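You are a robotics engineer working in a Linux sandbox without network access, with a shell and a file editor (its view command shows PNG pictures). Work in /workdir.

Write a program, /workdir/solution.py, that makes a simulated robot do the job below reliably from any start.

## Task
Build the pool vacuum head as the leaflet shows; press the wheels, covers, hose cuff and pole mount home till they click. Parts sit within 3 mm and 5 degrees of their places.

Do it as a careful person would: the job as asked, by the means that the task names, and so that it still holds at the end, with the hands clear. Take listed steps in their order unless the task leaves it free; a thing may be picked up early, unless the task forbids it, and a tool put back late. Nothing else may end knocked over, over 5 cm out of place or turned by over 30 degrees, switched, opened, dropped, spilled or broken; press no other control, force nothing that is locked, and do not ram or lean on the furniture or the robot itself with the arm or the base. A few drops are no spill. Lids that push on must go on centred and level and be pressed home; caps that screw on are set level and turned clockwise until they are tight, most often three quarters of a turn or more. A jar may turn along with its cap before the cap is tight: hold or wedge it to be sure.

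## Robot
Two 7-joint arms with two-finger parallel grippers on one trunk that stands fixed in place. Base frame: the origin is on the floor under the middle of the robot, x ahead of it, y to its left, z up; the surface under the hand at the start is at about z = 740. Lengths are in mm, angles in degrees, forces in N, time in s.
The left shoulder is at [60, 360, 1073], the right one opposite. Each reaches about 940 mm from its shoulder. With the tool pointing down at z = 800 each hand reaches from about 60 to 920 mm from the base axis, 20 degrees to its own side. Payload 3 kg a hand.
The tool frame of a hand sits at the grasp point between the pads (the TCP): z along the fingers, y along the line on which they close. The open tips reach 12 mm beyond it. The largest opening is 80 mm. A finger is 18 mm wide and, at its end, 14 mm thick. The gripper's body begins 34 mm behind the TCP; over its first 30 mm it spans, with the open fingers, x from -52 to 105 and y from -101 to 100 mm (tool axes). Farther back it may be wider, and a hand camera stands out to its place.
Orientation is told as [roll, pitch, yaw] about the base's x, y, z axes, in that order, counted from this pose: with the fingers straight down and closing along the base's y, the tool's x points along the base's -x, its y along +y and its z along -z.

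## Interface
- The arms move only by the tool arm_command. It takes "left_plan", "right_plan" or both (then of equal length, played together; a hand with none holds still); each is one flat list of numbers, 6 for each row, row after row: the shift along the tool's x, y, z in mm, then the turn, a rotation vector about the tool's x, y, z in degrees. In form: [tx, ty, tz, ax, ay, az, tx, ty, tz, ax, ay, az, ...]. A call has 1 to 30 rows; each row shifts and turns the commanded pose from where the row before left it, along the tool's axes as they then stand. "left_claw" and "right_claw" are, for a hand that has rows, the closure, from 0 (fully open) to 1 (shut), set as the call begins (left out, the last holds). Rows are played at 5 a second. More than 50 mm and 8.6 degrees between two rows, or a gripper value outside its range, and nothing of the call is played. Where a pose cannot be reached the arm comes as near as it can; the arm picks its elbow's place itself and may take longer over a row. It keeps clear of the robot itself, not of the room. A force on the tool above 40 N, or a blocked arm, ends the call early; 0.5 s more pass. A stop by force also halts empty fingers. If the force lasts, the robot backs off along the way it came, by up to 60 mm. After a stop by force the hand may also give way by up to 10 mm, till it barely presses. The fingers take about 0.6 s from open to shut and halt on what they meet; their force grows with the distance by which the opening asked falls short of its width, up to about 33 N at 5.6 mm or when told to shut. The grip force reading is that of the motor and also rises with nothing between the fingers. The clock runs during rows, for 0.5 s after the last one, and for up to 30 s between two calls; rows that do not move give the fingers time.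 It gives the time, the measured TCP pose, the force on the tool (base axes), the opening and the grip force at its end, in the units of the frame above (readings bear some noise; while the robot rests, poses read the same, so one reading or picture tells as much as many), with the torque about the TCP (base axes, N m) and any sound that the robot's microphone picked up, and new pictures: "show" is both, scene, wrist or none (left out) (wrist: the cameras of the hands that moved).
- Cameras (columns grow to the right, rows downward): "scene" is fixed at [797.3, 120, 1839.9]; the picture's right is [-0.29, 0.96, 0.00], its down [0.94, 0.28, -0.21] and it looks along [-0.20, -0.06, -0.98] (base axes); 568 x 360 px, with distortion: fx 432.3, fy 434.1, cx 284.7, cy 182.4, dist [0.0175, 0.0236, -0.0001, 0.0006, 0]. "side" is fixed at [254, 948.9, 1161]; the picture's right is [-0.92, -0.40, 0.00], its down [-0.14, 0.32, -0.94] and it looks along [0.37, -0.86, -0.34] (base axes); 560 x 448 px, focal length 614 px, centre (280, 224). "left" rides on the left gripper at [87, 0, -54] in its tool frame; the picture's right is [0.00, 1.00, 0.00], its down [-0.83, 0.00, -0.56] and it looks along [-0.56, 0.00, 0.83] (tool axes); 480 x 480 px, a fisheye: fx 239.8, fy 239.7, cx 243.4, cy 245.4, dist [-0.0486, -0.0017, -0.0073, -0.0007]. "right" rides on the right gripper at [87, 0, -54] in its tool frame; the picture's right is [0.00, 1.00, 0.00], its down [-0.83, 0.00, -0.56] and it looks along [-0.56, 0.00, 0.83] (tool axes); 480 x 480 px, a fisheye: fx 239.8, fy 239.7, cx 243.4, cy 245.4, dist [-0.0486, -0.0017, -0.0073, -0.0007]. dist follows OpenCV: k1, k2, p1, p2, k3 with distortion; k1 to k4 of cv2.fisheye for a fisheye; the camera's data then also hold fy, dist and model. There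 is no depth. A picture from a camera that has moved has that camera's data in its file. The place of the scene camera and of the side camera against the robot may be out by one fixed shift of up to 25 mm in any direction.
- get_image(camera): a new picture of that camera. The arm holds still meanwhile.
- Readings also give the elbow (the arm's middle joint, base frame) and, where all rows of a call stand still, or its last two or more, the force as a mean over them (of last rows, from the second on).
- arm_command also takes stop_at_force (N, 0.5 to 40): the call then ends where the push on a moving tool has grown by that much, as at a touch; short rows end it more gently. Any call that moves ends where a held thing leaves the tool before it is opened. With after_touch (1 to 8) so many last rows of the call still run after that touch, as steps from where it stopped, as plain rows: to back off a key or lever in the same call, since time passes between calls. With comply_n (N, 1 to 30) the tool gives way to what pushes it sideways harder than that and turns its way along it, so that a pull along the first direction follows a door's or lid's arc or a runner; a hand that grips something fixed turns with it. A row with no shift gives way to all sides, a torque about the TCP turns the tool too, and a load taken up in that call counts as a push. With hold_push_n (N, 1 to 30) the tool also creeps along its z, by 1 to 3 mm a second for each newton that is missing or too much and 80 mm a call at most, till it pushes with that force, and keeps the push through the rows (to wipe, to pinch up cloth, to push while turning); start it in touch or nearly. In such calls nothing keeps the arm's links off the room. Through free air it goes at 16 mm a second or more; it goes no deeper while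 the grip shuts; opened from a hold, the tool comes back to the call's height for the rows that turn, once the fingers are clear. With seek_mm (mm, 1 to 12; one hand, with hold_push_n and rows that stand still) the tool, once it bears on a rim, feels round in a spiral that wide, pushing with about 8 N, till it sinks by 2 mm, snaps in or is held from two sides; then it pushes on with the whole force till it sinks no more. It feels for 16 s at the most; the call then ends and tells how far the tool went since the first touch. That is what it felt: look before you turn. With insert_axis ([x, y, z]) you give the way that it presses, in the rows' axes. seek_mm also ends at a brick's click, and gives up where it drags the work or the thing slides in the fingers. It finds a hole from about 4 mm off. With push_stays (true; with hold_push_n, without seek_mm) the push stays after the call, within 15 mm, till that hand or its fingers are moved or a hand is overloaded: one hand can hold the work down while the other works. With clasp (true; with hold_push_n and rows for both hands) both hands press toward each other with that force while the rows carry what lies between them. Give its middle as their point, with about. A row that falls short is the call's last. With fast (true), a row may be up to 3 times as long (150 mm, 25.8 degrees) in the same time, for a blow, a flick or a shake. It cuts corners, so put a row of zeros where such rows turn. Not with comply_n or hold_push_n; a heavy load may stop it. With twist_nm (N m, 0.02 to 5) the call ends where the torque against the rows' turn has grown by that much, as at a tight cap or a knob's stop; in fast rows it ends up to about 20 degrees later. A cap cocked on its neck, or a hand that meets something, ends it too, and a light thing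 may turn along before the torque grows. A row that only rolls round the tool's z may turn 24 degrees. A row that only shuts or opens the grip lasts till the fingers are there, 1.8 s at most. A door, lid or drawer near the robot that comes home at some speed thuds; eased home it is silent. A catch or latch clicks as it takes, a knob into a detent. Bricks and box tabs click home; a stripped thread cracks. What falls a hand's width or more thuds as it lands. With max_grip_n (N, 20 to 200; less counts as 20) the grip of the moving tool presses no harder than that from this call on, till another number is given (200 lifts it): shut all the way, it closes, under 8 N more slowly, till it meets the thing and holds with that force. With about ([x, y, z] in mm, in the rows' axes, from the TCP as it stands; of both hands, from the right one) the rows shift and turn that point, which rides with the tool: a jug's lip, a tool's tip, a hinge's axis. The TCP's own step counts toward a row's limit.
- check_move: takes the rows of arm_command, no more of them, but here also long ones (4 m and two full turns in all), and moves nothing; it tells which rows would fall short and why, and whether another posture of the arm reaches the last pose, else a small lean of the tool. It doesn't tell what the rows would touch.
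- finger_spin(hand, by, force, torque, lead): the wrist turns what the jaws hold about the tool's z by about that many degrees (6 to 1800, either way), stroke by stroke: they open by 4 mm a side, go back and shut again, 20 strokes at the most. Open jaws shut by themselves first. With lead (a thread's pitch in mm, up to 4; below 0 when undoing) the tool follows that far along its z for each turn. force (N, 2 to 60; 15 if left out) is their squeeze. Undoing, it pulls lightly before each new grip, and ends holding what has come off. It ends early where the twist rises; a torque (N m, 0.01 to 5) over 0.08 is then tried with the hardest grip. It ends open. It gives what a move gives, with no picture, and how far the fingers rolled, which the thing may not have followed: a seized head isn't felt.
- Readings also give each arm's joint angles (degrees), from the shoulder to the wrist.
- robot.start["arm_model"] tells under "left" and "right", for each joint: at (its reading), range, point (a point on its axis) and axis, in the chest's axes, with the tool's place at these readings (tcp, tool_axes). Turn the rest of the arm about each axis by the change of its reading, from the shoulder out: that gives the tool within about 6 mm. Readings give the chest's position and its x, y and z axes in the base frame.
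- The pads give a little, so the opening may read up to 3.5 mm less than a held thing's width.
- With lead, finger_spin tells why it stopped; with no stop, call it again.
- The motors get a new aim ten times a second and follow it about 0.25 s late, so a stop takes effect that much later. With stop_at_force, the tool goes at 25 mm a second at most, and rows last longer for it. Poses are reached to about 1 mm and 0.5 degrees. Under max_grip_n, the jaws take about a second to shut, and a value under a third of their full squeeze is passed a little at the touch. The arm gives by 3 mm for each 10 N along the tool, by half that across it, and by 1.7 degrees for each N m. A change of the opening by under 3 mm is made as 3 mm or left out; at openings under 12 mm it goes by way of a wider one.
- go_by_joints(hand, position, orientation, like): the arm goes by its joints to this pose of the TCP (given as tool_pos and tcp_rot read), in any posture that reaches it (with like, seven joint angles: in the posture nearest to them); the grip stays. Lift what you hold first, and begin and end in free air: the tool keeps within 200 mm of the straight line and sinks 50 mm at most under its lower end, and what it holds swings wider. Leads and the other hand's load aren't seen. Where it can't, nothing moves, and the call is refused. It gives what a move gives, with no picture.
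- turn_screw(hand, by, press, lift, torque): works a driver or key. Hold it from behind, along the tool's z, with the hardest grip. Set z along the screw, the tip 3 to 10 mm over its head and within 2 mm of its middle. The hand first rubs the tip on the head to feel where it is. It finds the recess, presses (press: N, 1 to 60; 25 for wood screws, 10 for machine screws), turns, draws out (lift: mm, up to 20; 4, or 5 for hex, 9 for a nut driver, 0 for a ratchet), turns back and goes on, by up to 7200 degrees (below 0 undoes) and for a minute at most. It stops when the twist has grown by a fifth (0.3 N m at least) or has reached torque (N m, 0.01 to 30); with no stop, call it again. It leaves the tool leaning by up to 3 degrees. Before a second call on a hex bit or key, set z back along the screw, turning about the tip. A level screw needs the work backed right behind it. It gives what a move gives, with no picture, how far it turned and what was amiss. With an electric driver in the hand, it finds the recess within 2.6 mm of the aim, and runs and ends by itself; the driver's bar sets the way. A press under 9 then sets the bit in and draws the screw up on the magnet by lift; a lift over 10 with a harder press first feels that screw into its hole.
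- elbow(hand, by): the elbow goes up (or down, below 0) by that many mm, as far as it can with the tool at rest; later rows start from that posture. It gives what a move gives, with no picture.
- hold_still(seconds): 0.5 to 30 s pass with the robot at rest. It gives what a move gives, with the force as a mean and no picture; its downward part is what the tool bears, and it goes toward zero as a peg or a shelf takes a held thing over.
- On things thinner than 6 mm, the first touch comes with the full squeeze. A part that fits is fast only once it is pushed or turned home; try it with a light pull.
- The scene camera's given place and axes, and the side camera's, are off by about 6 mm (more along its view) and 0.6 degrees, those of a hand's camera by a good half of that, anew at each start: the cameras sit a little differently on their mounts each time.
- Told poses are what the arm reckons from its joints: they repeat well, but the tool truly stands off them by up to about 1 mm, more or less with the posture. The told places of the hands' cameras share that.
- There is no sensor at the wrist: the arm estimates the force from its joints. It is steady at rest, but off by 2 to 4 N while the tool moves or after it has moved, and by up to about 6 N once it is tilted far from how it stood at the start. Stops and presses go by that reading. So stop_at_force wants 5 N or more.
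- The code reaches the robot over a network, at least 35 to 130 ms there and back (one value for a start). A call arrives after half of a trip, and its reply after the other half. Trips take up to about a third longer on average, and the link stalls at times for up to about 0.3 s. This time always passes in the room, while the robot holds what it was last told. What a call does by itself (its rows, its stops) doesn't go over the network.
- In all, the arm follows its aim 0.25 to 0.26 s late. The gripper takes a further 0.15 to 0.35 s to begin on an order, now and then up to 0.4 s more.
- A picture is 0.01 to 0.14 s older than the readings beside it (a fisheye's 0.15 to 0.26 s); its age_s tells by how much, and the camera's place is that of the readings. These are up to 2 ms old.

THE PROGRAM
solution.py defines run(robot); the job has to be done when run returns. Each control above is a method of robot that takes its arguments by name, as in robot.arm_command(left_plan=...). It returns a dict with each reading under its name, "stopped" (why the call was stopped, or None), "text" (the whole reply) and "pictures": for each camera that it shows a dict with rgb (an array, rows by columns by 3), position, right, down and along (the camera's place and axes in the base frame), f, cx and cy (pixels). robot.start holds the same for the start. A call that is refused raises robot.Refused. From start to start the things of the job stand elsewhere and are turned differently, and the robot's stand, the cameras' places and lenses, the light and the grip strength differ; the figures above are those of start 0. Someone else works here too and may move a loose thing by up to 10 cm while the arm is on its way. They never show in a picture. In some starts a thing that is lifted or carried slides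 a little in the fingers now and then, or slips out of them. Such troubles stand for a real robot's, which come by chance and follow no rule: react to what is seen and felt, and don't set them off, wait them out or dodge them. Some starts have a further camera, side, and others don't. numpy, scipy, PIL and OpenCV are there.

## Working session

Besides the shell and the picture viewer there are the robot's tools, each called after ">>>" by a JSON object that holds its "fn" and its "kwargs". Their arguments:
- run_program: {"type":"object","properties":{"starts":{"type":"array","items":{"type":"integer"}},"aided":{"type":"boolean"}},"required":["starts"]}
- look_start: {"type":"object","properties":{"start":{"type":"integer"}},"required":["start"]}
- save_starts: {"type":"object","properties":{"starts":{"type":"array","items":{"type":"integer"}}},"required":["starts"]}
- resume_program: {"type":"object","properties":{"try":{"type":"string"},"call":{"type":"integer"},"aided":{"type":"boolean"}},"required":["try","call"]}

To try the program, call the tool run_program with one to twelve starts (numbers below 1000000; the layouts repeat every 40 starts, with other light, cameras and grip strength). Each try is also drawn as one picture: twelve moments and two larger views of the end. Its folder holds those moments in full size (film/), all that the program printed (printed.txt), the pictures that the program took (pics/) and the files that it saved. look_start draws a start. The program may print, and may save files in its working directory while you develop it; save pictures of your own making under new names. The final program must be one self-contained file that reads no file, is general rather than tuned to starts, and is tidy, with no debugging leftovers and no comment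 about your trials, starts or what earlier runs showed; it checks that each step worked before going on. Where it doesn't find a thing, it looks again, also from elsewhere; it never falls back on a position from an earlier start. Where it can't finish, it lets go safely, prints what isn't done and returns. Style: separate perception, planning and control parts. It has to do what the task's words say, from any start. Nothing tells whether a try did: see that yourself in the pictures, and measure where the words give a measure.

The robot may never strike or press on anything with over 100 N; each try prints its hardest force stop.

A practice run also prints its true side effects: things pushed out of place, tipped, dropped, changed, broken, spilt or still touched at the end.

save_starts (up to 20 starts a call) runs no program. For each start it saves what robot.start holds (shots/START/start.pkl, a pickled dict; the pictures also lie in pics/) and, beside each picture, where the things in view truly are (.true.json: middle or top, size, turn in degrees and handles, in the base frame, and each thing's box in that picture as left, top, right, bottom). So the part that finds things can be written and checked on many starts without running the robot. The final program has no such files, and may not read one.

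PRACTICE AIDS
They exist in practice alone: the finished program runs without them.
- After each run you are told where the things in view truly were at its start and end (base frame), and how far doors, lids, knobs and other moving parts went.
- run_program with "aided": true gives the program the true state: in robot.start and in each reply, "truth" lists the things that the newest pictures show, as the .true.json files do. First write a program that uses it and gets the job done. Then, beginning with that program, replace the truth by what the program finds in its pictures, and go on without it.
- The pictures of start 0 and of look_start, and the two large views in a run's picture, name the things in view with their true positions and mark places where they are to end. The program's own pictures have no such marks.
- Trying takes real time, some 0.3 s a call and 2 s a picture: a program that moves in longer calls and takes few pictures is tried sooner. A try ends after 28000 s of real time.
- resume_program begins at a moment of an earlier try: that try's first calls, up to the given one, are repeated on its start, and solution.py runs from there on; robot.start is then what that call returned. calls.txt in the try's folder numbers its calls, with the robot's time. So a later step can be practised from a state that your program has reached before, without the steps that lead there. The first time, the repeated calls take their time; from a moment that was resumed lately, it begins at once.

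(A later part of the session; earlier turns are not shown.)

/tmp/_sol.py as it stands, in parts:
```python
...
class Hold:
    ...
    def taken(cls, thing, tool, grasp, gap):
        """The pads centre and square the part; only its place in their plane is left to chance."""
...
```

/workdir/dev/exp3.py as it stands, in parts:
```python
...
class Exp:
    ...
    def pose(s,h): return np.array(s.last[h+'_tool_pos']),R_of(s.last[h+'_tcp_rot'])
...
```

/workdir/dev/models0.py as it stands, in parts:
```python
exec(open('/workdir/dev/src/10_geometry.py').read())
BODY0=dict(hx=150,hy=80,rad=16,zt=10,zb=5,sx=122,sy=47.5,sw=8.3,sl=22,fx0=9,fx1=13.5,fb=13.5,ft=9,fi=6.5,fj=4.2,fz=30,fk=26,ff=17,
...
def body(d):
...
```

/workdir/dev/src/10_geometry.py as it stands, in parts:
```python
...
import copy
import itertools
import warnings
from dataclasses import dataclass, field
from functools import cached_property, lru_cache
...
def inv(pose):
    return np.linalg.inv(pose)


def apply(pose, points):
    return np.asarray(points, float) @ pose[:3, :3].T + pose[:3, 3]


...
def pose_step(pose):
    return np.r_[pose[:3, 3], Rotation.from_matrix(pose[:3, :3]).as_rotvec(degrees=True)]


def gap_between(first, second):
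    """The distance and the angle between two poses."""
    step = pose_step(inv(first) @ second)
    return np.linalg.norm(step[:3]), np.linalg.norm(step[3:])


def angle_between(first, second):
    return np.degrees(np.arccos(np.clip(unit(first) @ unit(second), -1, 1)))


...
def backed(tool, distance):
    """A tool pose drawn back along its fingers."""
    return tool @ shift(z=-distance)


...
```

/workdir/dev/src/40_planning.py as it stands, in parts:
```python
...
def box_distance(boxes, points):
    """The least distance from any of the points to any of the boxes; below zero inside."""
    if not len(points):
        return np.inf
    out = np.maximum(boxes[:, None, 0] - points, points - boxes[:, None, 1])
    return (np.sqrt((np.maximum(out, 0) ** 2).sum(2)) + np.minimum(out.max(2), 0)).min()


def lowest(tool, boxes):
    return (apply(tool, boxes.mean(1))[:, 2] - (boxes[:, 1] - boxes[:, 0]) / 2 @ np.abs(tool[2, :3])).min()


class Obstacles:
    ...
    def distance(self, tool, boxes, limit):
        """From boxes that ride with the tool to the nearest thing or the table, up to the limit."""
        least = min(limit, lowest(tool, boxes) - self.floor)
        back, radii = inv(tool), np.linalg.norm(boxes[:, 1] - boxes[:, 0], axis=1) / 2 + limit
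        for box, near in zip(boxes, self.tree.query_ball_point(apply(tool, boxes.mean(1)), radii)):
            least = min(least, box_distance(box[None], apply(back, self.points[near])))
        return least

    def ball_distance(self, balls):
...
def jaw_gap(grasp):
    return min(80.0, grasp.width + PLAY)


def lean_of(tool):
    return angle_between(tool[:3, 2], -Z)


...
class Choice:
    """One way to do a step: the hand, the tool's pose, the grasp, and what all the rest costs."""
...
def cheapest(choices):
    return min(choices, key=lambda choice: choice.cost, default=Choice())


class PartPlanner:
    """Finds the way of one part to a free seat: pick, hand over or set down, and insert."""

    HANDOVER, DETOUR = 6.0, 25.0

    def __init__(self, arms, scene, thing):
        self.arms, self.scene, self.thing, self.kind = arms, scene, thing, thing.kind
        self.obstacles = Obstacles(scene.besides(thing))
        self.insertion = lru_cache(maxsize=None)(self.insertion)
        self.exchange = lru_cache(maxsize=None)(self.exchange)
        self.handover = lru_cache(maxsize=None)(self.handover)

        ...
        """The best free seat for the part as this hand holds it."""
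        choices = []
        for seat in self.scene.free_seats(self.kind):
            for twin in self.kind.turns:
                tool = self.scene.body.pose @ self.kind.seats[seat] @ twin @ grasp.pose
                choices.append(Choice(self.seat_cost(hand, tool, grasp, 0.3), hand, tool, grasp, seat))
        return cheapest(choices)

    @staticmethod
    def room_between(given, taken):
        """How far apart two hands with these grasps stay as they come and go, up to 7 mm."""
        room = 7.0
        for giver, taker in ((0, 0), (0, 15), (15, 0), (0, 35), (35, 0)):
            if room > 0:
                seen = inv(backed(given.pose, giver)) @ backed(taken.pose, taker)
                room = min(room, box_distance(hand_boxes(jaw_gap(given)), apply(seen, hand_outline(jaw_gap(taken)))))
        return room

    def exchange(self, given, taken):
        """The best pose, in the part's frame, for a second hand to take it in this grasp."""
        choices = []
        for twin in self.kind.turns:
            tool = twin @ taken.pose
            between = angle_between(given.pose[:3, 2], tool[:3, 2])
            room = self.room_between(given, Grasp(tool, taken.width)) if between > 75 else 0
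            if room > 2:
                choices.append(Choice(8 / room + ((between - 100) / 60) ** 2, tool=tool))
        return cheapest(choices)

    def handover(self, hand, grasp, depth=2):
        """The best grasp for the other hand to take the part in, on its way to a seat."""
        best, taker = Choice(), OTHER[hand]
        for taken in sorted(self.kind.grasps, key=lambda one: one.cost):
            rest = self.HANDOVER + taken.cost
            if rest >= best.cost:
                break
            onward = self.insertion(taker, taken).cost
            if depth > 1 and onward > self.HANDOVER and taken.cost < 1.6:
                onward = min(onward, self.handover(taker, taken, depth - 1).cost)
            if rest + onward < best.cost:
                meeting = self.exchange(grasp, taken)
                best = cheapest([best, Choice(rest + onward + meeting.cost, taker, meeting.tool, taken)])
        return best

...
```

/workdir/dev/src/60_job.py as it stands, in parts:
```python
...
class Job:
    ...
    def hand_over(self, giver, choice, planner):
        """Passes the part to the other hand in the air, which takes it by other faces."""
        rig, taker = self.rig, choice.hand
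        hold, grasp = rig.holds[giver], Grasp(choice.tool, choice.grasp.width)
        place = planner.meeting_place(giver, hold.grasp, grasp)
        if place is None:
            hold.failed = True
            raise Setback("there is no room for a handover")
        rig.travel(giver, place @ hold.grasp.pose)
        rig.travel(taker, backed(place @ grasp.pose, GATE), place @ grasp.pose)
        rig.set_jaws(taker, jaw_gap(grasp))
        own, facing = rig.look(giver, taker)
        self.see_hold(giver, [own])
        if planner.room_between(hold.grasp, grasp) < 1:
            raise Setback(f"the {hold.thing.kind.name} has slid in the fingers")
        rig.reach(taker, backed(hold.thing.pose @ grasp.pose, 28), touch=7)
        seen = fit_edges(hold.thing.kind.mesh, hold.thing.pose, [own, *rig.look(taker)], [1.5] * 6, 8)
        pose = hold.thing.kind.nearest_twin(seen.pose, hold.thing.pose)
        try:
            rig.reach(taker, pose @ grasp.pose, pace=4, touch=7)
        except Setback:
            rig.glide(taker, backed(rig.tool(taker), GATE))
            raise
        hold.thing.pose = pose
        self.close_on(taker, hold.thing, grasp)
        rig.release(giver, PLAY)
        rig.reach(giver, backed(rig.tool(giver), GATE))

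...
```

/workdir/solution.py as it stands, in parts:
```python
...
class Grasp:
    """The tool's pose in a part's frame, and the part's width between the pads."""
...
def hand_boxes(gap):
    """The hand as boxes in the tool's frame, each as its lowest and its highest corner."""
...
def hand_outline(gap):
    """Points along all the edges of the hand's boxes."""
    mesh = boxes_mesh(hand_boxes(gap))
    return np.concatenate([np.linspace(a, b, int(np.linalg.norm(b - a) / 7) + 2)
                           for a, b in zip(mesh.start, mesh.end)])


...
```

```bash
cd /workdir/dev; python - <<'E'
p='src/40_planning.py'; s=open(p).read()
s=s.replace('''    out = np.maximum(boxes[:, None, 0] - points, points - boxes[:, None, 1])
    return (np.sqrt((np.maximum(out, 0) ** 2).sum(2)) + np.minimum(out.max(2), 0)).min()
''','''    out = [np.maximum(boxes[:, 0, i, None] - points[:, i], points[:, i] - boxes[:, 1, i, None]) for i in range(3)]
    deepest = np.maximum(np.maximum(out[0], out[1]), out[2]).min()
    return deepest if deepest < 0 else np.sqrt(sum(np.maximum(one, 0) ** 2 for one in out).min())
''')
old=s[s.index('    @staticmethod\n    def room_between'):s.index('    def handover(self')]
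s=s.replace(old,'')
new='''def room_between(given, taken):
    """How far apart two hands with these grasps stay as they come and go, up to 7 mm."""
    room, boxes = 7.0, hand_boxes(jaw_gap(given))
    low, high = boxes.min((0, 1)) - room, boxes.max((0, 1)) + room
    for giver, taker in ((0, 0), (0, 15), (15, 0), (0, 35), (35, 0)):
        if room > 0:
            points = apply(inv(backed(given.pose, giver)) @ backed(taken.pose, taker), hand_outline(jaw_gap(taken)))
            room = min(room, box_distance(boxes, points[((points > low) & (points < high)).all(1)]))
    return room


@lru_cache(maxsize=None)
def exchange(kind, given, taken):
    """The best pose, in a part's frame, for a second hand to take it in this grasp."""
    choices = []
    for twin in kind.turns:
        tool = twin @ taken.pose
        between = angle_between(given.pose[:3, 2], tool[:3, 2])
        room = room_between(given, Grasp(tool, taken.width)) if between > 75 else 0
        if room > 2:
            choices.append(Choice(8 / room + ((between - 100) / 60) ** 2, tool=tool))
    return cheapest(choices)


class PartPlanner:'''
s=s.replace("class PartPlanner:",new)
s=s.replace("        self.exchange = lru_cache(maxsize=None)(self.exchange)\n","").replace("self.exchange(grasp, taken)","exchange(self.kind, grasp, taken)")
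s=s.replace('''    return angle_between(tool[:3, 2], -Z)''','''    return math.degrees(math.acos(max(-1.0, min(1.0, -tool[2, 2]))))''')
s=s.replace('''        for box, near in zip(boxes, self.tree.query_ball_point(apply(tool, boxes.mean(1)), radii)):
            least = min(least, box_distance(box[None], apply(back, self.points[near])))
        return least
''','''        middles = apply(tool, boxes.mean(1))
        for i in np.flatnonzero(self.tree.query(middles, distance_upper_bound=radii.max())[0] < radii):
            x, y, z = back[:3, :3] @ self.points.T + back[:3, 3:] - boxes[i].mean(0)[:, None]
            near = self.points[self.tree.query_ball_point(middles[i], radii[i])]
            least = min(least, box_distance(boxes[i:i + 1], apply(back, near)))
        return least
''') if 0 else s.replace('''        back, radii = inv(tool), np.linalg.norm(boxes[:, 1] - boxes[:, 0], axis=1) / 2 + limit
        for box, near in zip(boxes, self.tree.query_ball_point(apply(tool, boxes.mean(1)), radii)):
            least = min(least, box_distance(box[None], apply(back, self.points[near])))
        return least
''','''        low, high = boxes.min((0, 1)) - limit, boxes.max((0, 1)) + limit
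        local = tool[:3, :3].T @ (self.points[self.points[:, 2] > lowest(tool, boxes) - limit] - tool[:3, 3]).T
        near = ((local > low[:, None]) & (local < high[:, None])).all(0)
        return min(least, box_distance(boxes, local[:, near].T))
''')
open(p,'w').write(s)
p='src/10_geometry.py'; s=open(p).read(); s=s.replace("import itertools\n","import itertools\nimport math\n"); open(p,'w').write(s)
p='src/60_job.py'; s=open(p).read(); s=s.replace("planner.room_between(","room_between("); open(p,'w').write(s)
E
cat > tail.py <<'E'


# ---- development trace (not part of the final program) ----
import pickle, time, traceback
_run = run
_T = {'f': None, 'clock': 0, 'n': 0}
def _p(*a):
    print(f"{_T['clock']:6.1f} #{_T['n']:<3}", *a, file=_T['f'], flush=True)
def _r(v, n=1): return ' '.join(f'{x:.{n}f}' for x in np.ravel(v))
class _Tap:
    def __init__(s, robot):
        s._r = robot; s.start = robot.start; s.Refused = robot.Refused; s.log = open('log.pkl', 'wb')
        pickle.dump(('start', {}, {k: v for k, v in robot.start.items() if k != 'pictures'}), s.log)
    def __getattr__(s, name):
        def f(**k):
            try: r = getattr(s._r, name)(**k)
            except s.Refused as e:
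                _p('REFUSED', name, str(e)[:200]); pickle.dump((name, k, str(e)), s.log); raise
            _T['n'] += 1; _T['clock'] = r['clock']
            c = dict(r); c['pictures'] = {h: dict(p, rgb=cv2.imencode('.png', p['rgb'])[1]) for h, p in r['pictures'].items()}
            pickle.dump((name, k, c), s.log); s.log.flush()
            extra = [l for l in r['text'].split('\n') if not l.startswith(('left', 'right', 'chest', 'clock', 'stopped', 'picture'))]
            if r['stopped'] and 'as was asked' not in r['stopped']: extra.append(r['stopped'])
            if extra: _p('   text', name, extra)
            return r
        return f
def _wrap(cls, name, before=None, after=None):
    old = getattr(cls, name) if cls else globals()[name]
    def f(*a, **k):
        b = before(*a, **k) if before else None
        r = old(*a, **k)
        if after: after(r, b, *a, **k)
        return r
    setattr(cls, name, f) if cls else globals().__setitem__(name, f)
def _trace():
    _wrap(Job, 'pick', lambda s, k: _p('PICK', k.name))
    _wrap(Job, 'insert', lambda s, h, c: _p('INSERT', h, 'seat', c.seat, f'cost {c.cost:.1f} lean {lean_of(c.tool):.0f}'))
    _wrap(Job, 'hand_over', lambda s, h, c, p: _p('HANDOVER', h, f'cost {c.cost:.1f}'))
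    _wrap(Job, 'set_down', lambda s, h, c: _p('SETDOWN', h))
    _wrap(Job, 'look_for', lambda s, t: _p('LOOKFOR', t.kind.name))
    _wrap(Job, 'close_on', None, lambda r, b, s, h, t, g: _p('   closed', h, _r(s.rig.tool(h)[:3, 3]), f'lean {lean_of(s.rig.tool(h)):.0f} gap', s.rig.gap(h), 'off', _r(pose_step(inv(g.pose) @ s.rig.holds[h].anchor))))
    _wrap(Setback, '__init__', lambda s, m: _p('SETBACK', m))
    _wrap(None, 'camera_mount', None, lambda r, b, v, p: _p('   mount', len(v), _r(pose_step(r[0]), 2), f'misfit {r[1]:.1f}'))
    _wrap(None, 'find', None, lambda r, b, k, v, kn, a, t: _p('   find', k[0].name, len(k), 'thorough' * t, [f'{o.kind.name} {_r(o.pose[:3, 3], 0)} up {_r(o.pose[2, :3])} q{o.quality:.2f}' for o in r]))
    _wrap(None, 'sight_lying', None, lambda r, *a: _T.__setitem__('q', r.quality))
    _wrap(Scene, 'follow', lambda s, t, *a: t.pose, lambda r, b, s, t, v, *a: _p('   follow', t.kind.name, len(v), r, f"q{_T['q']:.2f}", _r(t.pose[:3, 3]), 'd', _r((t.pose - b)[:3, 3]), f'{gap_between(b, t.pose)[1]:.1f}deg'))
    _wrap(None, 'fit_edges', None, lambda r, *a: _T.setdefault('s', []).append(r.support))
    _wrap(Hold, 'see', lambda s, *a: (_T.__setitem__('s', []), s.anchor)[1], lambda r, b, s, *a: _p('   hold', r, _r(pose_step(inv(b) @ s.grasp.pose)), 'SLID' * (b is not s.anchor), 'sup', _r(_T['s'], 2)))
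    _wrap(Scene, 'sits', lambda s, *a: _T.__setitem__('s', []), lambda r, b, s, t, v: _p('   sits', r, 'sup', _r(_T['s'], 2)))
    def glided(r, b, s, h, *g, **k):
        if not r or k.get('pace', 25) < 2:
            hold = s.holds.get(h); hs = ''
            if hold: hs = 'part in body ' + _r((inv(s.scene.body.pose) @ hold.thing.pose)[:3, 3])
            _p('   glide', h, 'ran' if r else 'STOP', k, 'to goal', _r((g[-1] - s.tool(h))[:3, 3]), hs)
    _wrap(Rig, 'glide', None, glided)
def run(robot):
    _T['f'] = open('trace.txt', 'w'); _trace(); t = time.process_time()
    try: _run(_Tap(robot))
    except Exception: _p(traceback.format_exc()); raise
    finally: _p('END cpu', round(time.process_time() - t))
E
cat > build.sh <<'E'
#!/bin/sh
cd /workdir/dev; cat src/*.py > /tmp/final.py
if [ "$1" = final ]; then cp /tmp/final.py ../solution.py; else cat /tmp/final.py tail.py > ../solution.py; fi
cd ..; python -c "import solution" && wc -l solution.py; rm -rf __pycache__
E
chmod +x build.sh; ./build.sh; export OMP_NUM_THREADS=1 OPENBLAS_NUM_THREADS=1; timeout 550 python -m cProfile -o /tmp/prof mock.py 3; python -c "
import pstats; pstats.Stats('/tmp/prof').sort_stats('cumtime').print_stats(26)" | cut -c1-110 | tail -24
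```

```text
1763 solution.py
3 48s 294 86  wheL0R>1 wheL0R>1 wheR15L>1 wheR0L>1 weiR0>1 weiR0>1 weiR0>1 weiR0>1 covR0>0 covR0LR>1 hosL4R>1 polL1R>0
The vacuum head is built.
       32    0.000    0.000   45.268    1.415 /tmp/_sol.py:1429(<lambda>)
       32    0.001    0.000   45.268    1.415 /tmp/_sol.py:1443(advance)
       12    0.002    0.000   33.561    2.797 /tmp/_sol.py:1548(pick)
     8632    0.323    0.000   30.214    0.004 /tmp/_sol.py:1081(reach_cost)
       25    0.014    0.001   29.901    1.196 /tmp/_sol.py:1134(pick)
251088/170116    0.086    0.000   21.091    0.000 {built-in method builtins.min}
     5502    0.007    0.000   21.065    0.004 /tmp/_sol.py:1042(cheapest)
     6830    0.078    0.000   21.021    0.003 /tmp/_sol.py:1141(<genexpr>)
    29281   13.595    0.000   17.532    0.001 /tmp/_sol.py:999(distance)
       73    0.011    0.000   10.933    0.150 /tmp/_sol.py:1376(travel_to_posture)
       54    0.003    0.000   10.865    0.201 /tmp/_sol.py:1361(travel)
    14451    0.116    0.000   10.755    0.001 /tmp/_sol.py:967(posture)
    14451    3.560    0.000   10.094    0.001 /tmp/_sol.py:932(postures)
     1108    0.256    0.000    9.571    0.009 /tmp/_sol.py:1106(insertion)
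    51802    0.038    0.000    9.396    0.000 /tmp/_sol.py:1101(seat_cost)
      302    0.003    0.000    8.753    0.029 /tmp/_sol.py:1130(onward_cost)
  500/224    0.032    0.000    8.586    0.038 /tmp/_sol.py:1115(handover)
      146    0.044    0.000    5.548    0.038 /tmp/_sol.py:1236(paths)
   187629    2.083    0.000    5.528    0.000 /tmp/_sol.py:901(about)
     3334    0.610    0.000    5.367    0.002 /tmp/_sol.py:1217(room)
8867/5425    0.012    0.000    5.281    0.001 {built-in method builtins.all}
      223    0.001    0.000    5.035    0.023 /tmp/_sol.py:1252(<genexpr>)
```

```bash
cd /workdir/dev; export OMP_NUM_THREADS=1 OPENBLAS_NUM_THREADS=1; nohup python mock.py $(seq 0 39) > /tmp/mock.txt 2>&1 &
```

```text
(no output)
```

>>> {"fn": "run_program", "kwargs": {"starts": [3]}}

```text
start 3: the program ran to its end; ended at 771 s after 356 calls; force stops 0; side effects: none; picture: runs/009_start3/film.png
truly, at the start (base frame, mm): vacuum head body middle [610.0, 0.0, 755.0], turned -90.0 degrees; ballast weight middle [687.0, -362.0, 748.0], turned -59.0 degrees; ballast weight middle [674.0, -182.0, 748.0], turned -86.0 degrees; ballast weight middle [619.0, -247.0, 748.0], turned -42.0 degrees; ballast weight middle [482.0, -136.0, 748.0], turned -144.0 degrees; wheel middle [780.0, 217.0, 754.0], turned -17.0 degrees; wheel middle [771.0, 24.0, 754.0], turned -78.0 degrees; wheel middle [374.0, 237.0, 754.0], turned -26.0 degrees; wheel middle [710.0, 243.0, 754.0], turned 112.0 degrees; weight cover middle [769.0, -122.0, 750.0], turned 1.0 degrees; weight cover middle [568.0, -419.0, 750.0], turned 12.0 degrees; hose cuff middle [663.0, 370.0, 761.0], turned 3.0 degrees; pole mount middle [426.0, 105.0, 754.0], turned -5.0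 degrees; wheel holder middle [590.0, 255.0, 758.0], turned -90.0 degrees; leaflet middle [936.0, -22.0, 873.0], turned -87.0 degrees
truly, at the end (base frame, mm): vacuum head body middle [611.0, 0.0, 755.0], turned -90.0 degrees; ballast weight middle [646.0, -67.0, 761.0], turned 90.0 degrees; ballast weight middle [440.0, -40.0, 748.0], turned 30.0 degrees; ballast weight middle [578.0, -67.0, 761.0], turned 90.0 degrees; ballast weight middle [645.0, 68.0, 761.0], turned -90.0 degrees; wheel middle [566.0, -122.0, 763.0], turned 90.0 degrees; wheel middle [657.0, 123.0, 763.0], turned -90.0 degrees; wheel middle [565.0, 122.0, 763.0], turned 91.0 degrees; wheel middle [658.0, -121.0, 763.0], turned 90.0 degrees; weight cover middle [769.0, -122.0, 750.0], turned 1.0 degrees; weight cover middle [568.0, -419.0, 750.0], turned 12.0 degrees; hose cuff middle [663.0, 370.0, 761.0], turned 3.0 degrees; pole mount middle [426.0, 105.0, 754.0], turned -5.0 degrees
Setback: the wheel is no longer where it was.
Setback: the weight is not in its seat.
Setback: the right hand was held up on its way.
Setback: the right hand was held up on its way.
Setback: the right hand was held up on its way.
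Setback: the right hand was held up on its way.
Setback: the right hand was held up on its way.
Setback: the right hand was held up on its way.
Setback: the right hand was held up on its way.
Setback: the right hand was held up on its way.
Setback: the right hand was held up on its way.
Setback: the right hand was held up on its way.
Setback: the right hand was held up on its way.
Setback: the right hand was held up on its way.
Setback: the right hand was held up on its way.
Setback: the right hand was held up on its way.
Setback: the right hand was held up on its way.
Setback: the right hand was held up on its way.
Setback: the right hand was held up on its way.
Setback: the right hand was held up on its way.
Setback: the right hand was held up on its way.
Setback: the right hand was held up on its way.
Setback: the right hand was held up on its way.
Not fitted: 2 x weight, 2 x cover, 1 x hose cuff, 1 x pole mount.
```

```bash
cd /workdir; cut -c1-200 runs/009_start3/trace.txt | head -210; cat /tmp/mock.txt
```

```text
  27.1 #18     find body 1  ['body 606 -1 740 up -0.0 -0.0 1.0 q0.51']
  27.1 #18     find leaflet 1  ['leaflet 937 -23 739 up -0.0 0.0 1.0 q0.55']
  41.1 #24     mount 5 0.77 2.03 2.48 -0.12 -0.10 0.22 misfit 1.2
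  57.7 #31     mount 5 -1.09 -3.06 -8.07 -0.18 0.40 0.15 misfit 2.0
  57.7 #31     follow body 3 True q0.74 610.6 -0.3 740.1 d 4.2 0.4 0.1 0.3deg
  57.7 #31     find wheel holder 1  ['wheel holder 588 255 740 up 0.0 0.0 1.0 q0.65']
  57.7 #31     find cover 2  ['cover 769 -123 750 up -0.0 -0.0 1.0 q0.78', 'cover 568 -420 750 up -0.0 0.0 1.0 q0.59']
  57.7 #31     find wheel 5  ['hose cuff 662 370 761 up 1.0 -0.0 -0.1 q0.67', 'wheel 773 24 754 up -0.0 0.0 1.0 q0.59', 'wheel 709 243 755 up -0.0 0.0 1.0 q0.56', 'wheel 779 217 755 up -0.0 -0.0 1.0 q
  57.7 #31     find pole mount 1  ['pole mount 425 105 754 up -0.0 1.0 0.0 q0.74']
  57.7 #31     find weight 4  ['weight 674 -183 748 up 0.0 -0.0 1.0 q0.71', 'weight 688 -364 748 up 0.0 0.0 1.0 q0.69', 'weight 619 -247 749 up -0.0 -0.0 1.0 q0.66', 'weight 482 -136 748 up 0.0 -0.0 1
  57.7 #31  PICK wheel
  91.4 #34     follow wheel 1 True q0.75 709.1 243.2 754.8 d 0.3 0.7 -0.4 0.3deg
  91.4 #34     follow wheel 1 True q0.75 709.1 243.2 754.8 d 0.0 -0.0 -0.0 0.0deg
  91.4 #34     follow wheel 1 True q0.75 709.1 243.2 754.8 d 0.0 -0.0 -0.0 0.0deg
  91.4 #34     follow body 1 True q0.87 609.3 -0.6 739.7 d -1.3 -0.2 -0.4 0.1deg
  95.0 #36     follow wheel 2 True q0.70 709.0 243.7 755.8 d -0.1 0.5 1.0 0.3deg
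  95.0 #36     follow wheel 1 True q0.70 709.5 243.3 755.3 d 0.5 -0.4 -0.5 0.6deg
  95.0 #36     follow wheel 2 True q0.70 708.9 243.7 755.8 d -0.5 0.4 0.5 0.6deg
  95.0 #36     follow body 1 True q0.80 609.7 -1.0 739.9 d 0.4 -0.5 0.2 0.0deg
 100.8 #39     closed left 709.3 243.2 759.2 lean 0 gap 42.6 off -0.6 0.0 0.1 0.0 -0.1 0.0
 104.3 #40  HANDOVER left cost 9.3
 116.7 #46     hold True 0.1 0.0 0.3 0.1 0.3 -0.0  sup 0.56 0.57 0.56
 124.9 #51     closed right 460.4 -12.0 857.5 lean 44 gap 12.9 off -0.5 0.0 -3.1 0.0 0.0 0.0
 130.0 #53  INSERT right seat 3 cost 0.5 lean 0
 139.8 #58     hold True 0.2 0.1 0.8 0.1 -0.0 0.1  sup 0.69 0.74 0.69
 139.8 #58     follow body 1 True q0.76 610.5 -0.3 740.4 d 0.8 0.7 0.5 0.1deg
 139.8 #58     follow weight 1 True q0.62 619.9 -247.6 748.3 d 0.4 -0.8 -0.2 0.4deg
 143.1 #60     hold True 0.6 0.1 1.1 0.1 0.0 -0.0  sup 0.72 0.78 0.78
 143.1 #60     follow body 1 True q0.82 610.6 -0.3 740.5 d 0.0 0.0 0.2 0.0deg
 143.1 #60     follow weight 1 True q0.67 674.3 -183.0 748.5 d 0.3 -0.1 0.4 0.2deg
 143.1 #60     follow weight 1 True q0.58 619.9 -247.4 748.5 d -0.0 0.2 0.2 0.1deg
 152.5 #63     glide right STOP {'pace': 1.0, 'touch': 6} to goal -0.1 -0.5 -3.7 part in body 121.6 46.2 22.7
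 155.6 #64     text arm_command ['heard: snap']
 155.6 #64     glide right STOP {'pace': 1.0, 'touch': 22} to goal -0.6 -0.3 -14.5 part in body 121.4 46.9 22.5
 161.3 #67     follow body 1 True q0.76 611.1 0.2 740.3 d 0.5 0.5 -0.2 0.2deg
 161.3 #67     sits True sup 0.92 0.55
 161.3 #67  PICK wheel
 174.7 #71     follow wheel 1 True q0.73 779.9 217.7 754.8 d 0.4 0.9 -0.0 0.3deg
 174.7 #71     follow wheel 1 True q0.73 779.9 217.7 754.8 d -0.0 -0.0 -0.0 0.0deg
 174.7 #71     follow wheel 1 True q0.73 779.9 217.7 754.8 d 0.0 -0.0 -0.0 0.0deg
 174.7 #71     follow body 1 True q0.86 609.5 -0.2 739.6 d -1.6 -0.4 -0.7 0.1deg
 178.2 #73     follow wheel 2 True q0.71 779.6 218.0 755.7 d -0.2 0.2 0.8 0.4deg
 178.2 #73     follow wheel 1 True q0.69 779.9 217.4 755.2 d 0.3 -0.5 -0.5 0.5deg
 178.2 #73     follow wheel 2 True q0.71 779.6 218.0 755.7 d -0.3 0.5 0.5 0.5deg
 178.2 #73     follow body 1 True q0.61 609.3 -0.5 739.7 d -0.2 -0.3 0.1 0.2deg
 184.0 #76     closed left 780.1 217.9 760.1 lean 1 gap 42.6 off -0.3 0.0 -0.9 0.0 -0.0 0.0
 187.6 #77  HANDOVER left cost 9.2
 199.1 #83     hold True 0.2 0.2 1.4 0.1 0.5 -0.0  sup 0.56 0.56 0.57
 207.4 #88     closed right 460.6 -11.8 858.1 lean 44 gap 12.9 off -0.5 0.0 -2.7 0.0 0.0 0.0
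 212.4 #90  INSERT right seat 2 cost 0.5 lean 0
 222.0 #95     hold True 1.2 0.1 1.0 0.0 0.0 0.1  sup 0.73 0.80 0.79
 222.0 #95     follow body 1 True q0.71 611.5 0.4 740.6 d 2.2 1.0 0.9 0.2deg
 222.0 #95     follow weight 1 True q0.60 620.0 -247.3 748.4 d 0.1 0.1 -0.1 0.6deg
 225.2 #97     hold True -0.2 0.1 2.4 0.1 -0.0 0.1 SLID sup 0.74 0.81 0.82
 225.2 #97     follow body 1 True q0.73 611.2 0.2 740.7 d -0.3 -0.2 0.1 0.1deg
 225.2 #97     follow weight 1 True q0.45 619.5 -247.2 748.3 d -0.5 0.1 -0.0 0.1deg
 234.3 #100    glide right STOP {'pace': 1.0, 'touch': 6} to goal 0.5 0.4 -5.0 part in body 122.6 -46.5 24.0
 237.4 #101    text arm_command ['heard: snap']
 237.4 #101    glide right STOP {'pace': 1.0, 'touch': 22} to goal -0.4 -0.4 -16.1 part in body 122.2 -46.1 24.1
 243.4 #104    follow body 1 True q0.71 612.1 0.2 740.3 d 0.9 -0.1 -0.3 0.1deg
 243.4 #104    sits True sup 0.88 0.55
 243.4 #104 PICK wheel
 251.6 #107    follow wheel 1 True q0.68 772.0 23.2 755.1 d -0.7 -0.4 0.6 0.4deg
 251.6 #107    follow wheel 1 True q0.68 772.0 23.2 755.0 d 0.0 -0.0 -0.0 0.0deg
 251.6 #107    follow wheel 1 True q0.68 772.0 23.2 755.0 d -0.0 0.0 -0.0 0.0deg
 255.1 #109    follow wheel 2 True q0.64 771.6 22.7 755.7 d -0.5 -0.4 0.6 0.0deg
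 255.1 #109    follow wheel 1 True q0.60 771.8 22.8 755.6 d 0.2 0.0 -0.1 0.3deg
 255.1 #109    follow wheel 2 True q0.64 771.6 22.7 755.7 d -0.2 -0.0 0.1 0.3deg
 260.8 #112    closed right 771.7 23.2 761.2 lean 15 gap 42.2 off -0.4 0.0 0.0 0.0 -0.4 0.0
 264.4 #113 HANDOVER right cost 8.2
 279.9 #119    hold True -0.2 0.1 0.1 0.4 0.4 -0.1  sup 0.49 0.49 0.49 0.43 0.49 0.33 0.45 0.21 0.20 0.28 0.28
 288.6 #124    closed left 460.8 10.6 855.2 lean 52 gap 12.9 off 0.3 0.0 -1.1 0.0 0.0 0.0
 294.6 #126 INSERT left seat 1 cost 0.7 lean 0
 306.6 #132    hold True 1.5 0.1 1.1 0.0 0.0 -0.0  sup 0.78 0.82 0.81
 306.6 #132    follow body 1 True q0.77 610.1 0.4 740.3 d -2.0 0.2 -0.0 0.2deg
 309.8 #134    hold True 1.5 0.3 1.2 -0.1 -0.0 0.0  sup 0.85 0.86 0.87
 309.8 #134    follow body 1 True q0.82 610.3 0.6 740.3 d 0.3 0.3 0.0 0.1deg
 319.1 #137    text arm_command ['heard: snap']
 319.1 #137    glide left STOP {'pace': 1.0, 'touch': 6} to goal -0.3 -0.5 -3.6 part in body -122.5 46.4 22.6
 324.8 #140    follow body 1 True q0.76 610.0 0.7 740.3 d -0.3 0.0 -0.0 0.0deg
 324.8 #140    sits True sup 0.85 0.62
 324.8 #140 PICK wheel
 337.6 #144    follow wheel 1 False q0.00 373.3 237.4 755.1 d 0.0 0.0 0.0 0.0deg
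 337.6 #144    find wheel 1  ['wheel 384 298 754 up -0.0 -0.0 1.0 q0.64']
 337.6 #144 SETBACK the wheel is no longer where it was
 337.6 #144 PICK wheel
 344.6 #147    follow wheel 1 True q0.70 384.5 296.7 755.1 d 0.4 -0.8 0.6 0.3deg
 344.6 #147    follow wheel 1 True q0.70 384.6 296.7 755.1 d 0.0 -0.0 0.0 0.0deg
 344.6 #147    follow wheel 1 True q0.70 384.6 296.7 755.1 d -0.0 -0.0 -0.0 0.0deg
 348.0 #149    follow wheel 2 True q0.68 384.6 296.5 755.7 d 0.1 -0.2 0.6 0.5deg
 348.0 #149    follow wheel 1 True q0.66 384.4 296.9 755.4 d -0.2 0.4 -0.4 0.3deg
 348.0 #149    follow wheel 2 True q0.68 384.6 296.5 755.7 d 0.2 -0.4 0.3 0.3deg
 354.2 #152    closed right 384.9 296.8 759.5 lean 0 gap 42.6 off -0.1 0.0 -0.3 0.0 -0.0 0.0
 357.8 #153 HANDOVER right cost 9.2
 370.4 #159    hold True 0.1 -0.0 0.3 0.0 0.2 -0.0  sup 0.52 0.51 0.52
 378.6 #164    closed left 460.0 11.3 857.7 lean 43 gap 12.9 off -0.3 0.0 -2.4 0.0 -0.0 0.0
 383.8 #166 INSERT left seat 0 cost 0.5 lean 0
 395.8 #171    hold True 1.0 -0.2 1.2 0.2 -0.0 -0.0  sup 0.80 0.83 0.84
 395.8 #171    follow body 1 True q0.73 610.8 0.7 739.8 d 0.8 0.1 -0.5 0.2deg
 395.8 #171    follow pole mount 1 True q0.66 425.5 105.0 754.4 d 0.5 0.2 -0.0 0.7deg
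 399.1 #173    hold True 1.0 -0.0 1.3 0.2 -0.0 -0.1  sup 0.79 0.85 0.82
 399.1 #173    follow body 1 True q0.76 610.8 0.6 740.0 d -0.0 -0.1 0.2 0.1deg
 408.2 #176    text arm_command ['heard: snap']
 408.2 #176    glide left STOP {'pace': 1.0, 'touch': 6} to goal 0.0 -0.0 -4.2 part in body -122.2 -46.2 23.2
 413.9 #179    follow body 1 True q0.73 611.1 0.6 739.7 d 0.3 0.0 -0.3 0.1deg
 413.9 #179    sits True sup 0.90 0.58
 413.9 #179 PICK weight
 424.4 #183    follow weight 1 True q0.68 687.8 -362.8 748.5 d -0.6 0.7 0.9 1.7deg
 424.4 #183    follow weight 1 True q0.66 687.7 -362.4 748.1 d -0.1 0.4 -0.4 1.3deg
 424.4 #183    follow weight 1 True q0.66 687.7 -362.4 748.1 d 0.0 0.0 -0.0 0.0deg
 424.4 #183    follow body 1 True q0.41 611.5 1.7 740.1 d 0.4 1.1 0.4 0.3deg
 424.4 #183    follow weight 1 True q0.34 673.8 -182.2 748.4 d -0.4 0.8 -0.1 0.7deg
 424.4 #183    follow weight 1 True q0.58 619.2 -247.1 748.6 d -0.3 0.1 0.2 0.2deg
 427.9 #185    follow weight 2 True q0.63 687.7 -363.2 748.8 d -0.0 -0.8 0.7 0.6deg
 427.9 #185    follow weight 1 True q0.66 687.7 -363.3 748.7 d 0.1 -0.1 -0.1 0.1deg
 427.9 #185    follow weight 2 True q0.63 687.6 -363.3 748.9 d -0.1 0.0 0.2 0.1deg
 427.9 #185    follow weight 1 False q0.25 673.8 -182.2 748.4 d 0.0 0.0 0.0 0.0deg
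 427.9 #185    follow weight 1 True q0.44 619.4 -247.9 748.8 d 0.2 -0.8 0.3 0.2deg
 427.9 #185    find weight 1  ['weight 676 -158 752 up -0.1 -0.1 1.0 q0.33']
 434.0 #188    closed right 687.7 -362.5 761.0 lean 0 gap 17.5 off -0.4 0.0 -0.6 0.0 -0.2 0.0
 437.6 #189 INSERT right seat 3 cost 0.9 lean 0
 442.0 #191    hold True 0.3 0.2 0.4 0.0 -0.5 -0.2  sup 0.79 0.80 0.80
 442.0 #191    follow body 1 True q0.71 611.8 0.0 739.9 d 0.3 -1.7 -0.1 0.2deg
 442.0 #191    follow weight 1 False q0.04 676.1 -158.4 752.2 d 0.0 0.0 0.0 0.0deg
 442.0 #191    follow weight 1 True q0.63 620.5 -248.6 748.4 d 1.1 -0.7 -0.5 0.4deg
 442.0 #191    find weight 1  ['weight 674 -183 749 up 0.0 -0.0 1.0 q0.63']
 446.6 #193    hold True 0.8 0.0 -0.2 0.0 -0.2 -0.0  sup 0.73 0.74 0.74
 446.6 #193    follow body 1 True q0.74 611.7 -0.1 740.2 d -0.1 -0.1 0.2 0.1deg
 446.6 #193    follow weight 1 True q0.60 675.0 -180.6 750.5 d 0.6 2.5 1.8 4.1deg
 446.6 #193    follow weight 1 True q0.43 619.7 -249.0 748.5 d -0.9 -0.4 0.1 0.2deg
 450.9 #195    glide right STOP {'pace': 1.0, 'touch': 6} to goal -0.5 -0.5 -3.4 part in body 67.5 34.4 21.5
 456.7 #198    follow body 1 True q0.69 611.7 -0.2 740.2 d -0.1 -0.2 0.0 0.2deg
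 456.7 #198    sits True sup 0.87 0.75
 456.7 #198 PICK weight
 465.3 #201    follow weight 1 True q0.67 619.8 -246.9 748.1 d 0.1 2.1 -0.4 0.8deg
 465.3 #201    follow weight 1 True q0.67 619.8 -246.9 748.1 d 0.0 0.0 -0.0 0.0deg
 465.3 #201    follow weight 1 True q0.67 619.8 -246.9 748.1 d -0.0 -0.0 0.0 0.0deg
 465.3 #201    follow body 1 True q0.77 611.3 0.6 740.4 d -0.4 0.9 0.2 0.2deg
 465.3 #201    follow weight 1 True q0.52 674.2 -182.7 748.5 d -0.8 -2.1 -2.0 4.7deg
 465.3 #201    follow weight 1 True q0.58 481.6 -136.1 748.6 d 0.0 0.3 0.5 0.6deg
 468.9 #203    follow weight 2 True q0.61 620.0 -247.3 748.4 d 0.2 -0.5 0.3 0.2deg
 468.9 #203    follow weight 1 True q0.67 620.0 -247.6 748.7 d -0.0 -0.3 0.3 0.3deg
 468.9 #203    follow weight 2 True q0.61 620.0 -247.3 748.4 d 0.0 0.3 -0.3 0.3deg
 468.9 #203    follow body 1 True q0.48 611.4 0.3 740.3 d 0.1 -0.3 -0.1 0.1deg
 468.9 #203    follow weight 1 True q0.43 674.3 -183.1 748.6 d 0.1 -0.4 0.1 0.1deg
 474.7 #206    closed right 620.0 -247.4 759.8 lean 0 gap 17.5 off 0.1 0.0 0.1 0.0 -0.0 0.0
 478.3 #207 INSERT right seat 2 cost 1.3 lean 0
 482.6 #209    hold True -0.2 0.2 0.1 0.0 -0.3 -0.1  sup 0.80 0.80 0.80
 482.6 #209    follow body 1 True q0.74 611.4 0.3 740.6 d -0.0 0.0 0.3 0.5deg
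 482.6 #209    follow weight 1 True q0.59 675.6 -182.6 748.6 d 1.3 0.5 0.0 1.3deg
 482.6 #209    follow pole mount 1 True q0.53 425.9 102.9 754.2 d 0.4 -2.2 -0.2 0.7deg
 486.9 #211    hold True 0.3 0.0 0.0 0.0 -0.3 0.1  sup 0.64 0.65 0.64
 486.9 #211    follow body 1 True q0.65 611.8 -0.0 740.2 d 0.4 -0.3 -0.4 0.6deg
 490.9 #213    glide right ran {'pace': 1.0, 'touch': 6} to goal -0.3 -0.6 -3.3 part in body 67.5 -33.5 21.4
 498.5 #217    follow body 1 True q0.73 612.1 0.0 740.1 d 0.3 0.0 -0.1 0.1deg
 498.5 #217    sits True sup 0.84 0.63
 498.5 #217 PICK weight
 507.9 #220    follow weight 1 True q0.61 481.9 -136.9 748.2 d 0.4 -0.9 -0.4 0.8deg
 507.9 #220    follow weight 1 True q0.62 481.9 -137.0 748.2 d -0.0 -0.0 0.0 0.1deg
 507.9 #220    follow weight 1 True q0.62 481.9 -137.0 748.2 d -0.0 -0.0 -0.0 0.0deg
 507.9 #220    follow body 1 True q0.64 612.0 0.4 741.0 d -0.1 0.4 0.9 0.2deg
 511.4 #222    follow weight 2 True q0.62 482.1 -136.7 748.1 d 0.2 0.3 -0.1 0.3deg
 511.4 #222    follow weight 1 True q0.66 482.1 -136.4 748.4 d -0.0 0.3 0.3 0.2deg
 511.4 #222    follow weight 2 True q0.62 482.1 -136.7 748.1 d 0.0 -0.3 -0.3 0.2deg
 517.4 #225    closed right 481.9 -136.2 759.3 lean 0 gap 17.5 off 0.6 0.0 0.3 0.0 0.2 0.0
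 521.0 #226 INSERT right seat 1 cost 1.5 lean 0
 524.4 #228    hold True -0.2 0.1 0.5 -0.0 0.0 0.2  sup 0.79 0.81 0.81
 524.4 #228    follow body 1 True q0.79 611.9 -0.1 740.0 d -0.1 -0.5 -1.0 0.2deg
 528.6 #230    hold True 0.4 0.3 -0.1 -0.0 0.2 0.2  sup 0.72 0.73 0.74
 528.6 #230    follow body 1 True q0.66 612.1 -0.3 740.2 d 0.2 -0.2 0.1 0.1deg
 533.3 #232    glide right STOP {'pace': 1.0, 'touch': 6} to goal -1.1 0.8 -2.5 part in body -67.3 35.0 20.6
 539.0 #235    follow body 1 True q0.75 611.9 0.1 740.1 d -0.1 0.4 -0.0 0.0deg
 539.0 #235    sits False sup 0.75 0.81
 539.0 #235    find weight 1 thorough ['weight 651 67 755 up -0.1 -0.2 1.0 q0.77']
 539.0 #235 SETBACK the weight is not in its seat
 539.0 #235 PICK weight
 546.1 #238    follow weight 1 True q0.75 674.3 -183.4 748.3 d -1.3 -0.8 -0.3 1.1deg
 546.1 #238    follow weight 1 True q0.75 674.3 -183.4 748.3 d 0.0 -0.0 -0.0 0.0deg
 546.1 #238    follow weight 1 True q0.75 674.3 -183.4 748.3 d 0.0 -0.0 -0.0 0.0deg
 546.1 #238    follow body 1 True q0.60 611.7 0.2 740.3 d -0.2 0.2 0.2 0.2deg
 549.6 #240    follow weight 2 True q0.69 674.5 -183.3 748.3 d 0.2 0.2 -0.0 0.5deg
 549.6 #240    follow weight 1 True q0.66 674.5 -183.2 748.3 d 0.0 0.1 0.0 0.3deg
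 549.6 #240    follow weight 2 True q0.69 674.5 -183.2 748.3 d -0.0 -0.1 -0.0 0.3deg
 549.6 #240    follow body 1 True q0.46 611.8 -0.0 740.6 d 0.0 -0.3 0.3 0.1deg
 555.3 #243    closed right 674.6 -182.8 760.6 lean 1 gap 17.5 off -0.2 0.0 -0.8 0.0 0.1 0.0
 558.9 #244 INSERT right seat 1 cost 1.0 lean 0
 562.8 #246    hold True -0.3 0.2 0.1 -0.1 -0.3 0.2  sup 0.77 0.77 0.77
 562.8 #246    follow body 1 True q0.74 611.6 0.3 739.9 d -0.2 0.3 -0.8 0.2deg
 566.5 #247    glide right STOP {'pace': 12, 'touch': 7} to goal 0.0 -0.0 -3.6 part in body -68.1 33.8 37.6
 567.4 #248 SETBACK the right hand was held up on its way
 567.4 #248 INSERT right seat 1 cost 1.0 lean 0
 575.4 #251    hold True -0.1 0.2 0.8 -0.1 -0.9 0.1  sup 0.73 0.74 0.74
 575.4 #251    follow body 1 True q0.70 611.7 -0.1 740.4 d 0.2 -0.4 0.6 0.2deg
 575.4 #251    follow weight 1 True q0.48 650.3 67.7 756.1 d -1.1 0.6 1.0 9.5deg
 579.0 #252    glide right STOP {'pace': 12, 'touch': 7} to goal -0.5 -0.4 -4.0 part in body -68.5 34.3 38.0
 579.8 #253 SETBACK the right hand was held up on its way
 579.8 #253 INSERT right seat 1 cost 1.3 lean 1
 583.5 #256    hold True -0.1 -0.1 0.7 -0.0 -0.7 0.1  sup 0.76 0.76 0.76
 583.5 #256    follow body 1 True q0.70 611.9 -0.3 740.5 d 0.1 -0.3 0.1 0.1deg
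 583.5 #256    follow weight 1 True q0.38 650.0 67.3 756.2 d -0.4 -0.4 0.2 1.8deg
 587.0 #257    glide right STOP {'pace': 12, 'touch': 7} to goal -0.2 -0.2 -3.8 part in body -68.2 34.1 37.8
 587.8 #258 SETBACK the right hand was held up on its way
 587.8 #258 INSERT right seat 1 cost 1.3 lean 1
 595.7 #261    hold True -0.3 0.2 0.2 -0.1 -0.4 0.1  sup 0.77 0.77 0.77
 595.7 #261    follow body 1 True q0.74 611.3 0.3 740.3 d -0.6 0.6 -0.3 0.4deg
 599.3 #262    glide right STOP {'pace': 12, 'touch': 7} to goal -0.7 0.3 -3.2 part in body -67.9 34.6 37.2
 600.1 #263 SETBACK the right hand was held up on its way
 600.1 #263 INSERT right seat 1 cost 1.0 lean 0
 608.0 #266    hold True 0.1 0.3 0.5 -0.1 -1.1 0.1  sup 0.75 0.76 0.76
 608.0 #266    follow body 1 True q0.71 611.7 -0.1 740.5 d 0.5 -0.4 0.2 0.5deg
0 40s 277 76  wheL0R>1 wheL0R>1 wheR0L>1 wheL0RL>1 weiL0>1 weiL0>1 weiR0>1 weiR15>2 covR0>1 covL15>1 hosL4R>2 polL16R>1
The vacuum head is built.
1 43s 284 90  wheL0R>1 wheL0R>1 wheL0R>1 wheR0L>1 weiL0>1 weiR0>1 weiR0>1 weiR0>1 covL0>0 covR0>1 hosL11R>1 polL14R>1
The vacuum head is built.
2 42s 280 79  wheL0R>1 wheR0L>1 wheL15R>1 wheR15L>1 weiL0>1 weiR0>1 weiL0>1 weiR0>1 covR0>1 covR0>1 hosL4R>1 polL1RL>0
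The vacuum head is built.
3 41s 294 86  wheL0R>1 wheL0R>1 wheR15L>1 wheR0L>1 weiR0>1 weiR0>1 weiR0>1 weiR0>1 covR0>0 covR0LR>1 hosL4R>1 polL1R>0
The vacuum head is built.
4 39s 303 102  wheL0R>1 wheL0R>1 wheR0L>1 wheL15RL>1 weiR0>1 weiR0>1 weiL0>1 weiR0>2 covR0>1 covL0>0 hosL30R>1 polL1R>1
The vacuum head is built.
5 45s 306 98  wheL0R>1 wheL0R>1 wheR0L>1 wheL15R>1 weiR0>1 weiR0>1 weiR0>1 weiL0>1 covL0>0 covR0LR>0 hosR4L>1 polL14R>0
The vacuum head is built.
Setback: no cover can be taken.
Setback: no cover can be taken.
Setback: no cover can be taken.
Setback: no cover can be taken.
6 32s 226 68  wheL0R>1 wheL0R>1 wheR0L>1 wheL30RL>1 weiL0>1 weiL0>1 weiR0>1 weiR15>2 covR0>1 covR0_
Not fitted: 1 x cover, 1 x hose cuff, 1 x pole mount.
7 42s 289 95  wheL0R>1 wheL0R>1 wheL0R>1 wheL15R>1 weiR0>1 weiL0>1 weiL0>1 weiL0>1 covR0>0 covR0>1 hosL11R>1 polL1R>0
The vacuum head is built.
8 56s 282 88  wheL0R>1 wheR0L>1 wheL0R>1 wheL0R>1 weiR0>1 weiR0>1 weiR0>1 weiR0>1 covR0>0 covR0>1 hosL11R>1 polL16R>0
The vacuum head is built.
9 40s 269 75  wheL0R>1 wheL0R>1 wheL0R>2 wheL0R>2 weiL0>1 weiL0>1 weiR0>2 weiR0>2 covL0>0 covR0>1 hosL11R>1 polL1R>1
The vacuum head is built.
10 39s 274 80  wheL0R>1 wheL0R>1 wheR0L>1 wheL0R>1 weiR0>1 weiR0>1 weiL0>1 weiL15>2 covR0>0 covR0>1 hosL11R>1 polL1R>1
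The vacuum head is built.
11 44s 286 92  wheL0R>1 wheL0R>1 wheR0L>1 wheR0L>1 weiR0>1 weiR0>1 weiR0>1 weiR0>1 covR0>0 covR0>1 hosL11R>1 polL1R>0
The vacuum head is built.
12 36s 288 94  wheL0R>1 wheL0R>1 wheL0R>1 wheL15R>2 weiR0>1 weiL0>1 weiR0>1 weiL15>2 covR0>0 covR0>1 hosL4R>1 polL14R>1
The vacuum head is built.
13 30s 268 74  wheL0R>1 wheL0R>1 wheL0R>1 wheL30R>2 weiL0>1 weiL0>1 weiL0>1 weiL0>1 covR0>1 covR0>1 hosR4L>0 polL1R>1
The vacuum head is built.
14 39s 267 73  wheL0R>1 wheL0R>1 wheL0R>1 wheL15R>1 weiR0>1 weiR0>1 weiL0>1 weiR15>2 covR0>0 covR0>1 hosL4R>1 polL1R>0
The vacuum head is built.
15 36s 269 75  wheL0R>1 wheL0R>1 wheL0R>1 wheL0R>1 weiR0>1 weiR0>1 weiR0>1 weiL0>1 covR0>1 covL0>0 hosL11R>1 polL1R>1
The vacuum head is built.
16 30s 287 79  wheL0R>1 wheL0R>2 wheL15RL>1 wheL15RL>1 weiL0>1 weiL0>1 weiL0>1 weiR0>2 covR0>1 covR0>2 hosL30R>1 polL1R>1
The vacuum head is built.
17 43s 279 78  wheL0R>1 wheL0R>1 wheR0L>1 wheL0RL>1 weiR0>1 weiR0>1 weiR0>2 weiL0>1 covR0>1 covL0>0 hosL30R>1 polL1R>2
The vacuum head is built.
18 41s 294 92  wheL0R>1 wheL0R>1 wheL0R>1 wheL15R>1 weiR0>1 weiR0>1 weiR0>1 weiR0>1 covR0>0 covR0>1 hosR4L>0 polL14RL>1
The vacuum head is built.
```

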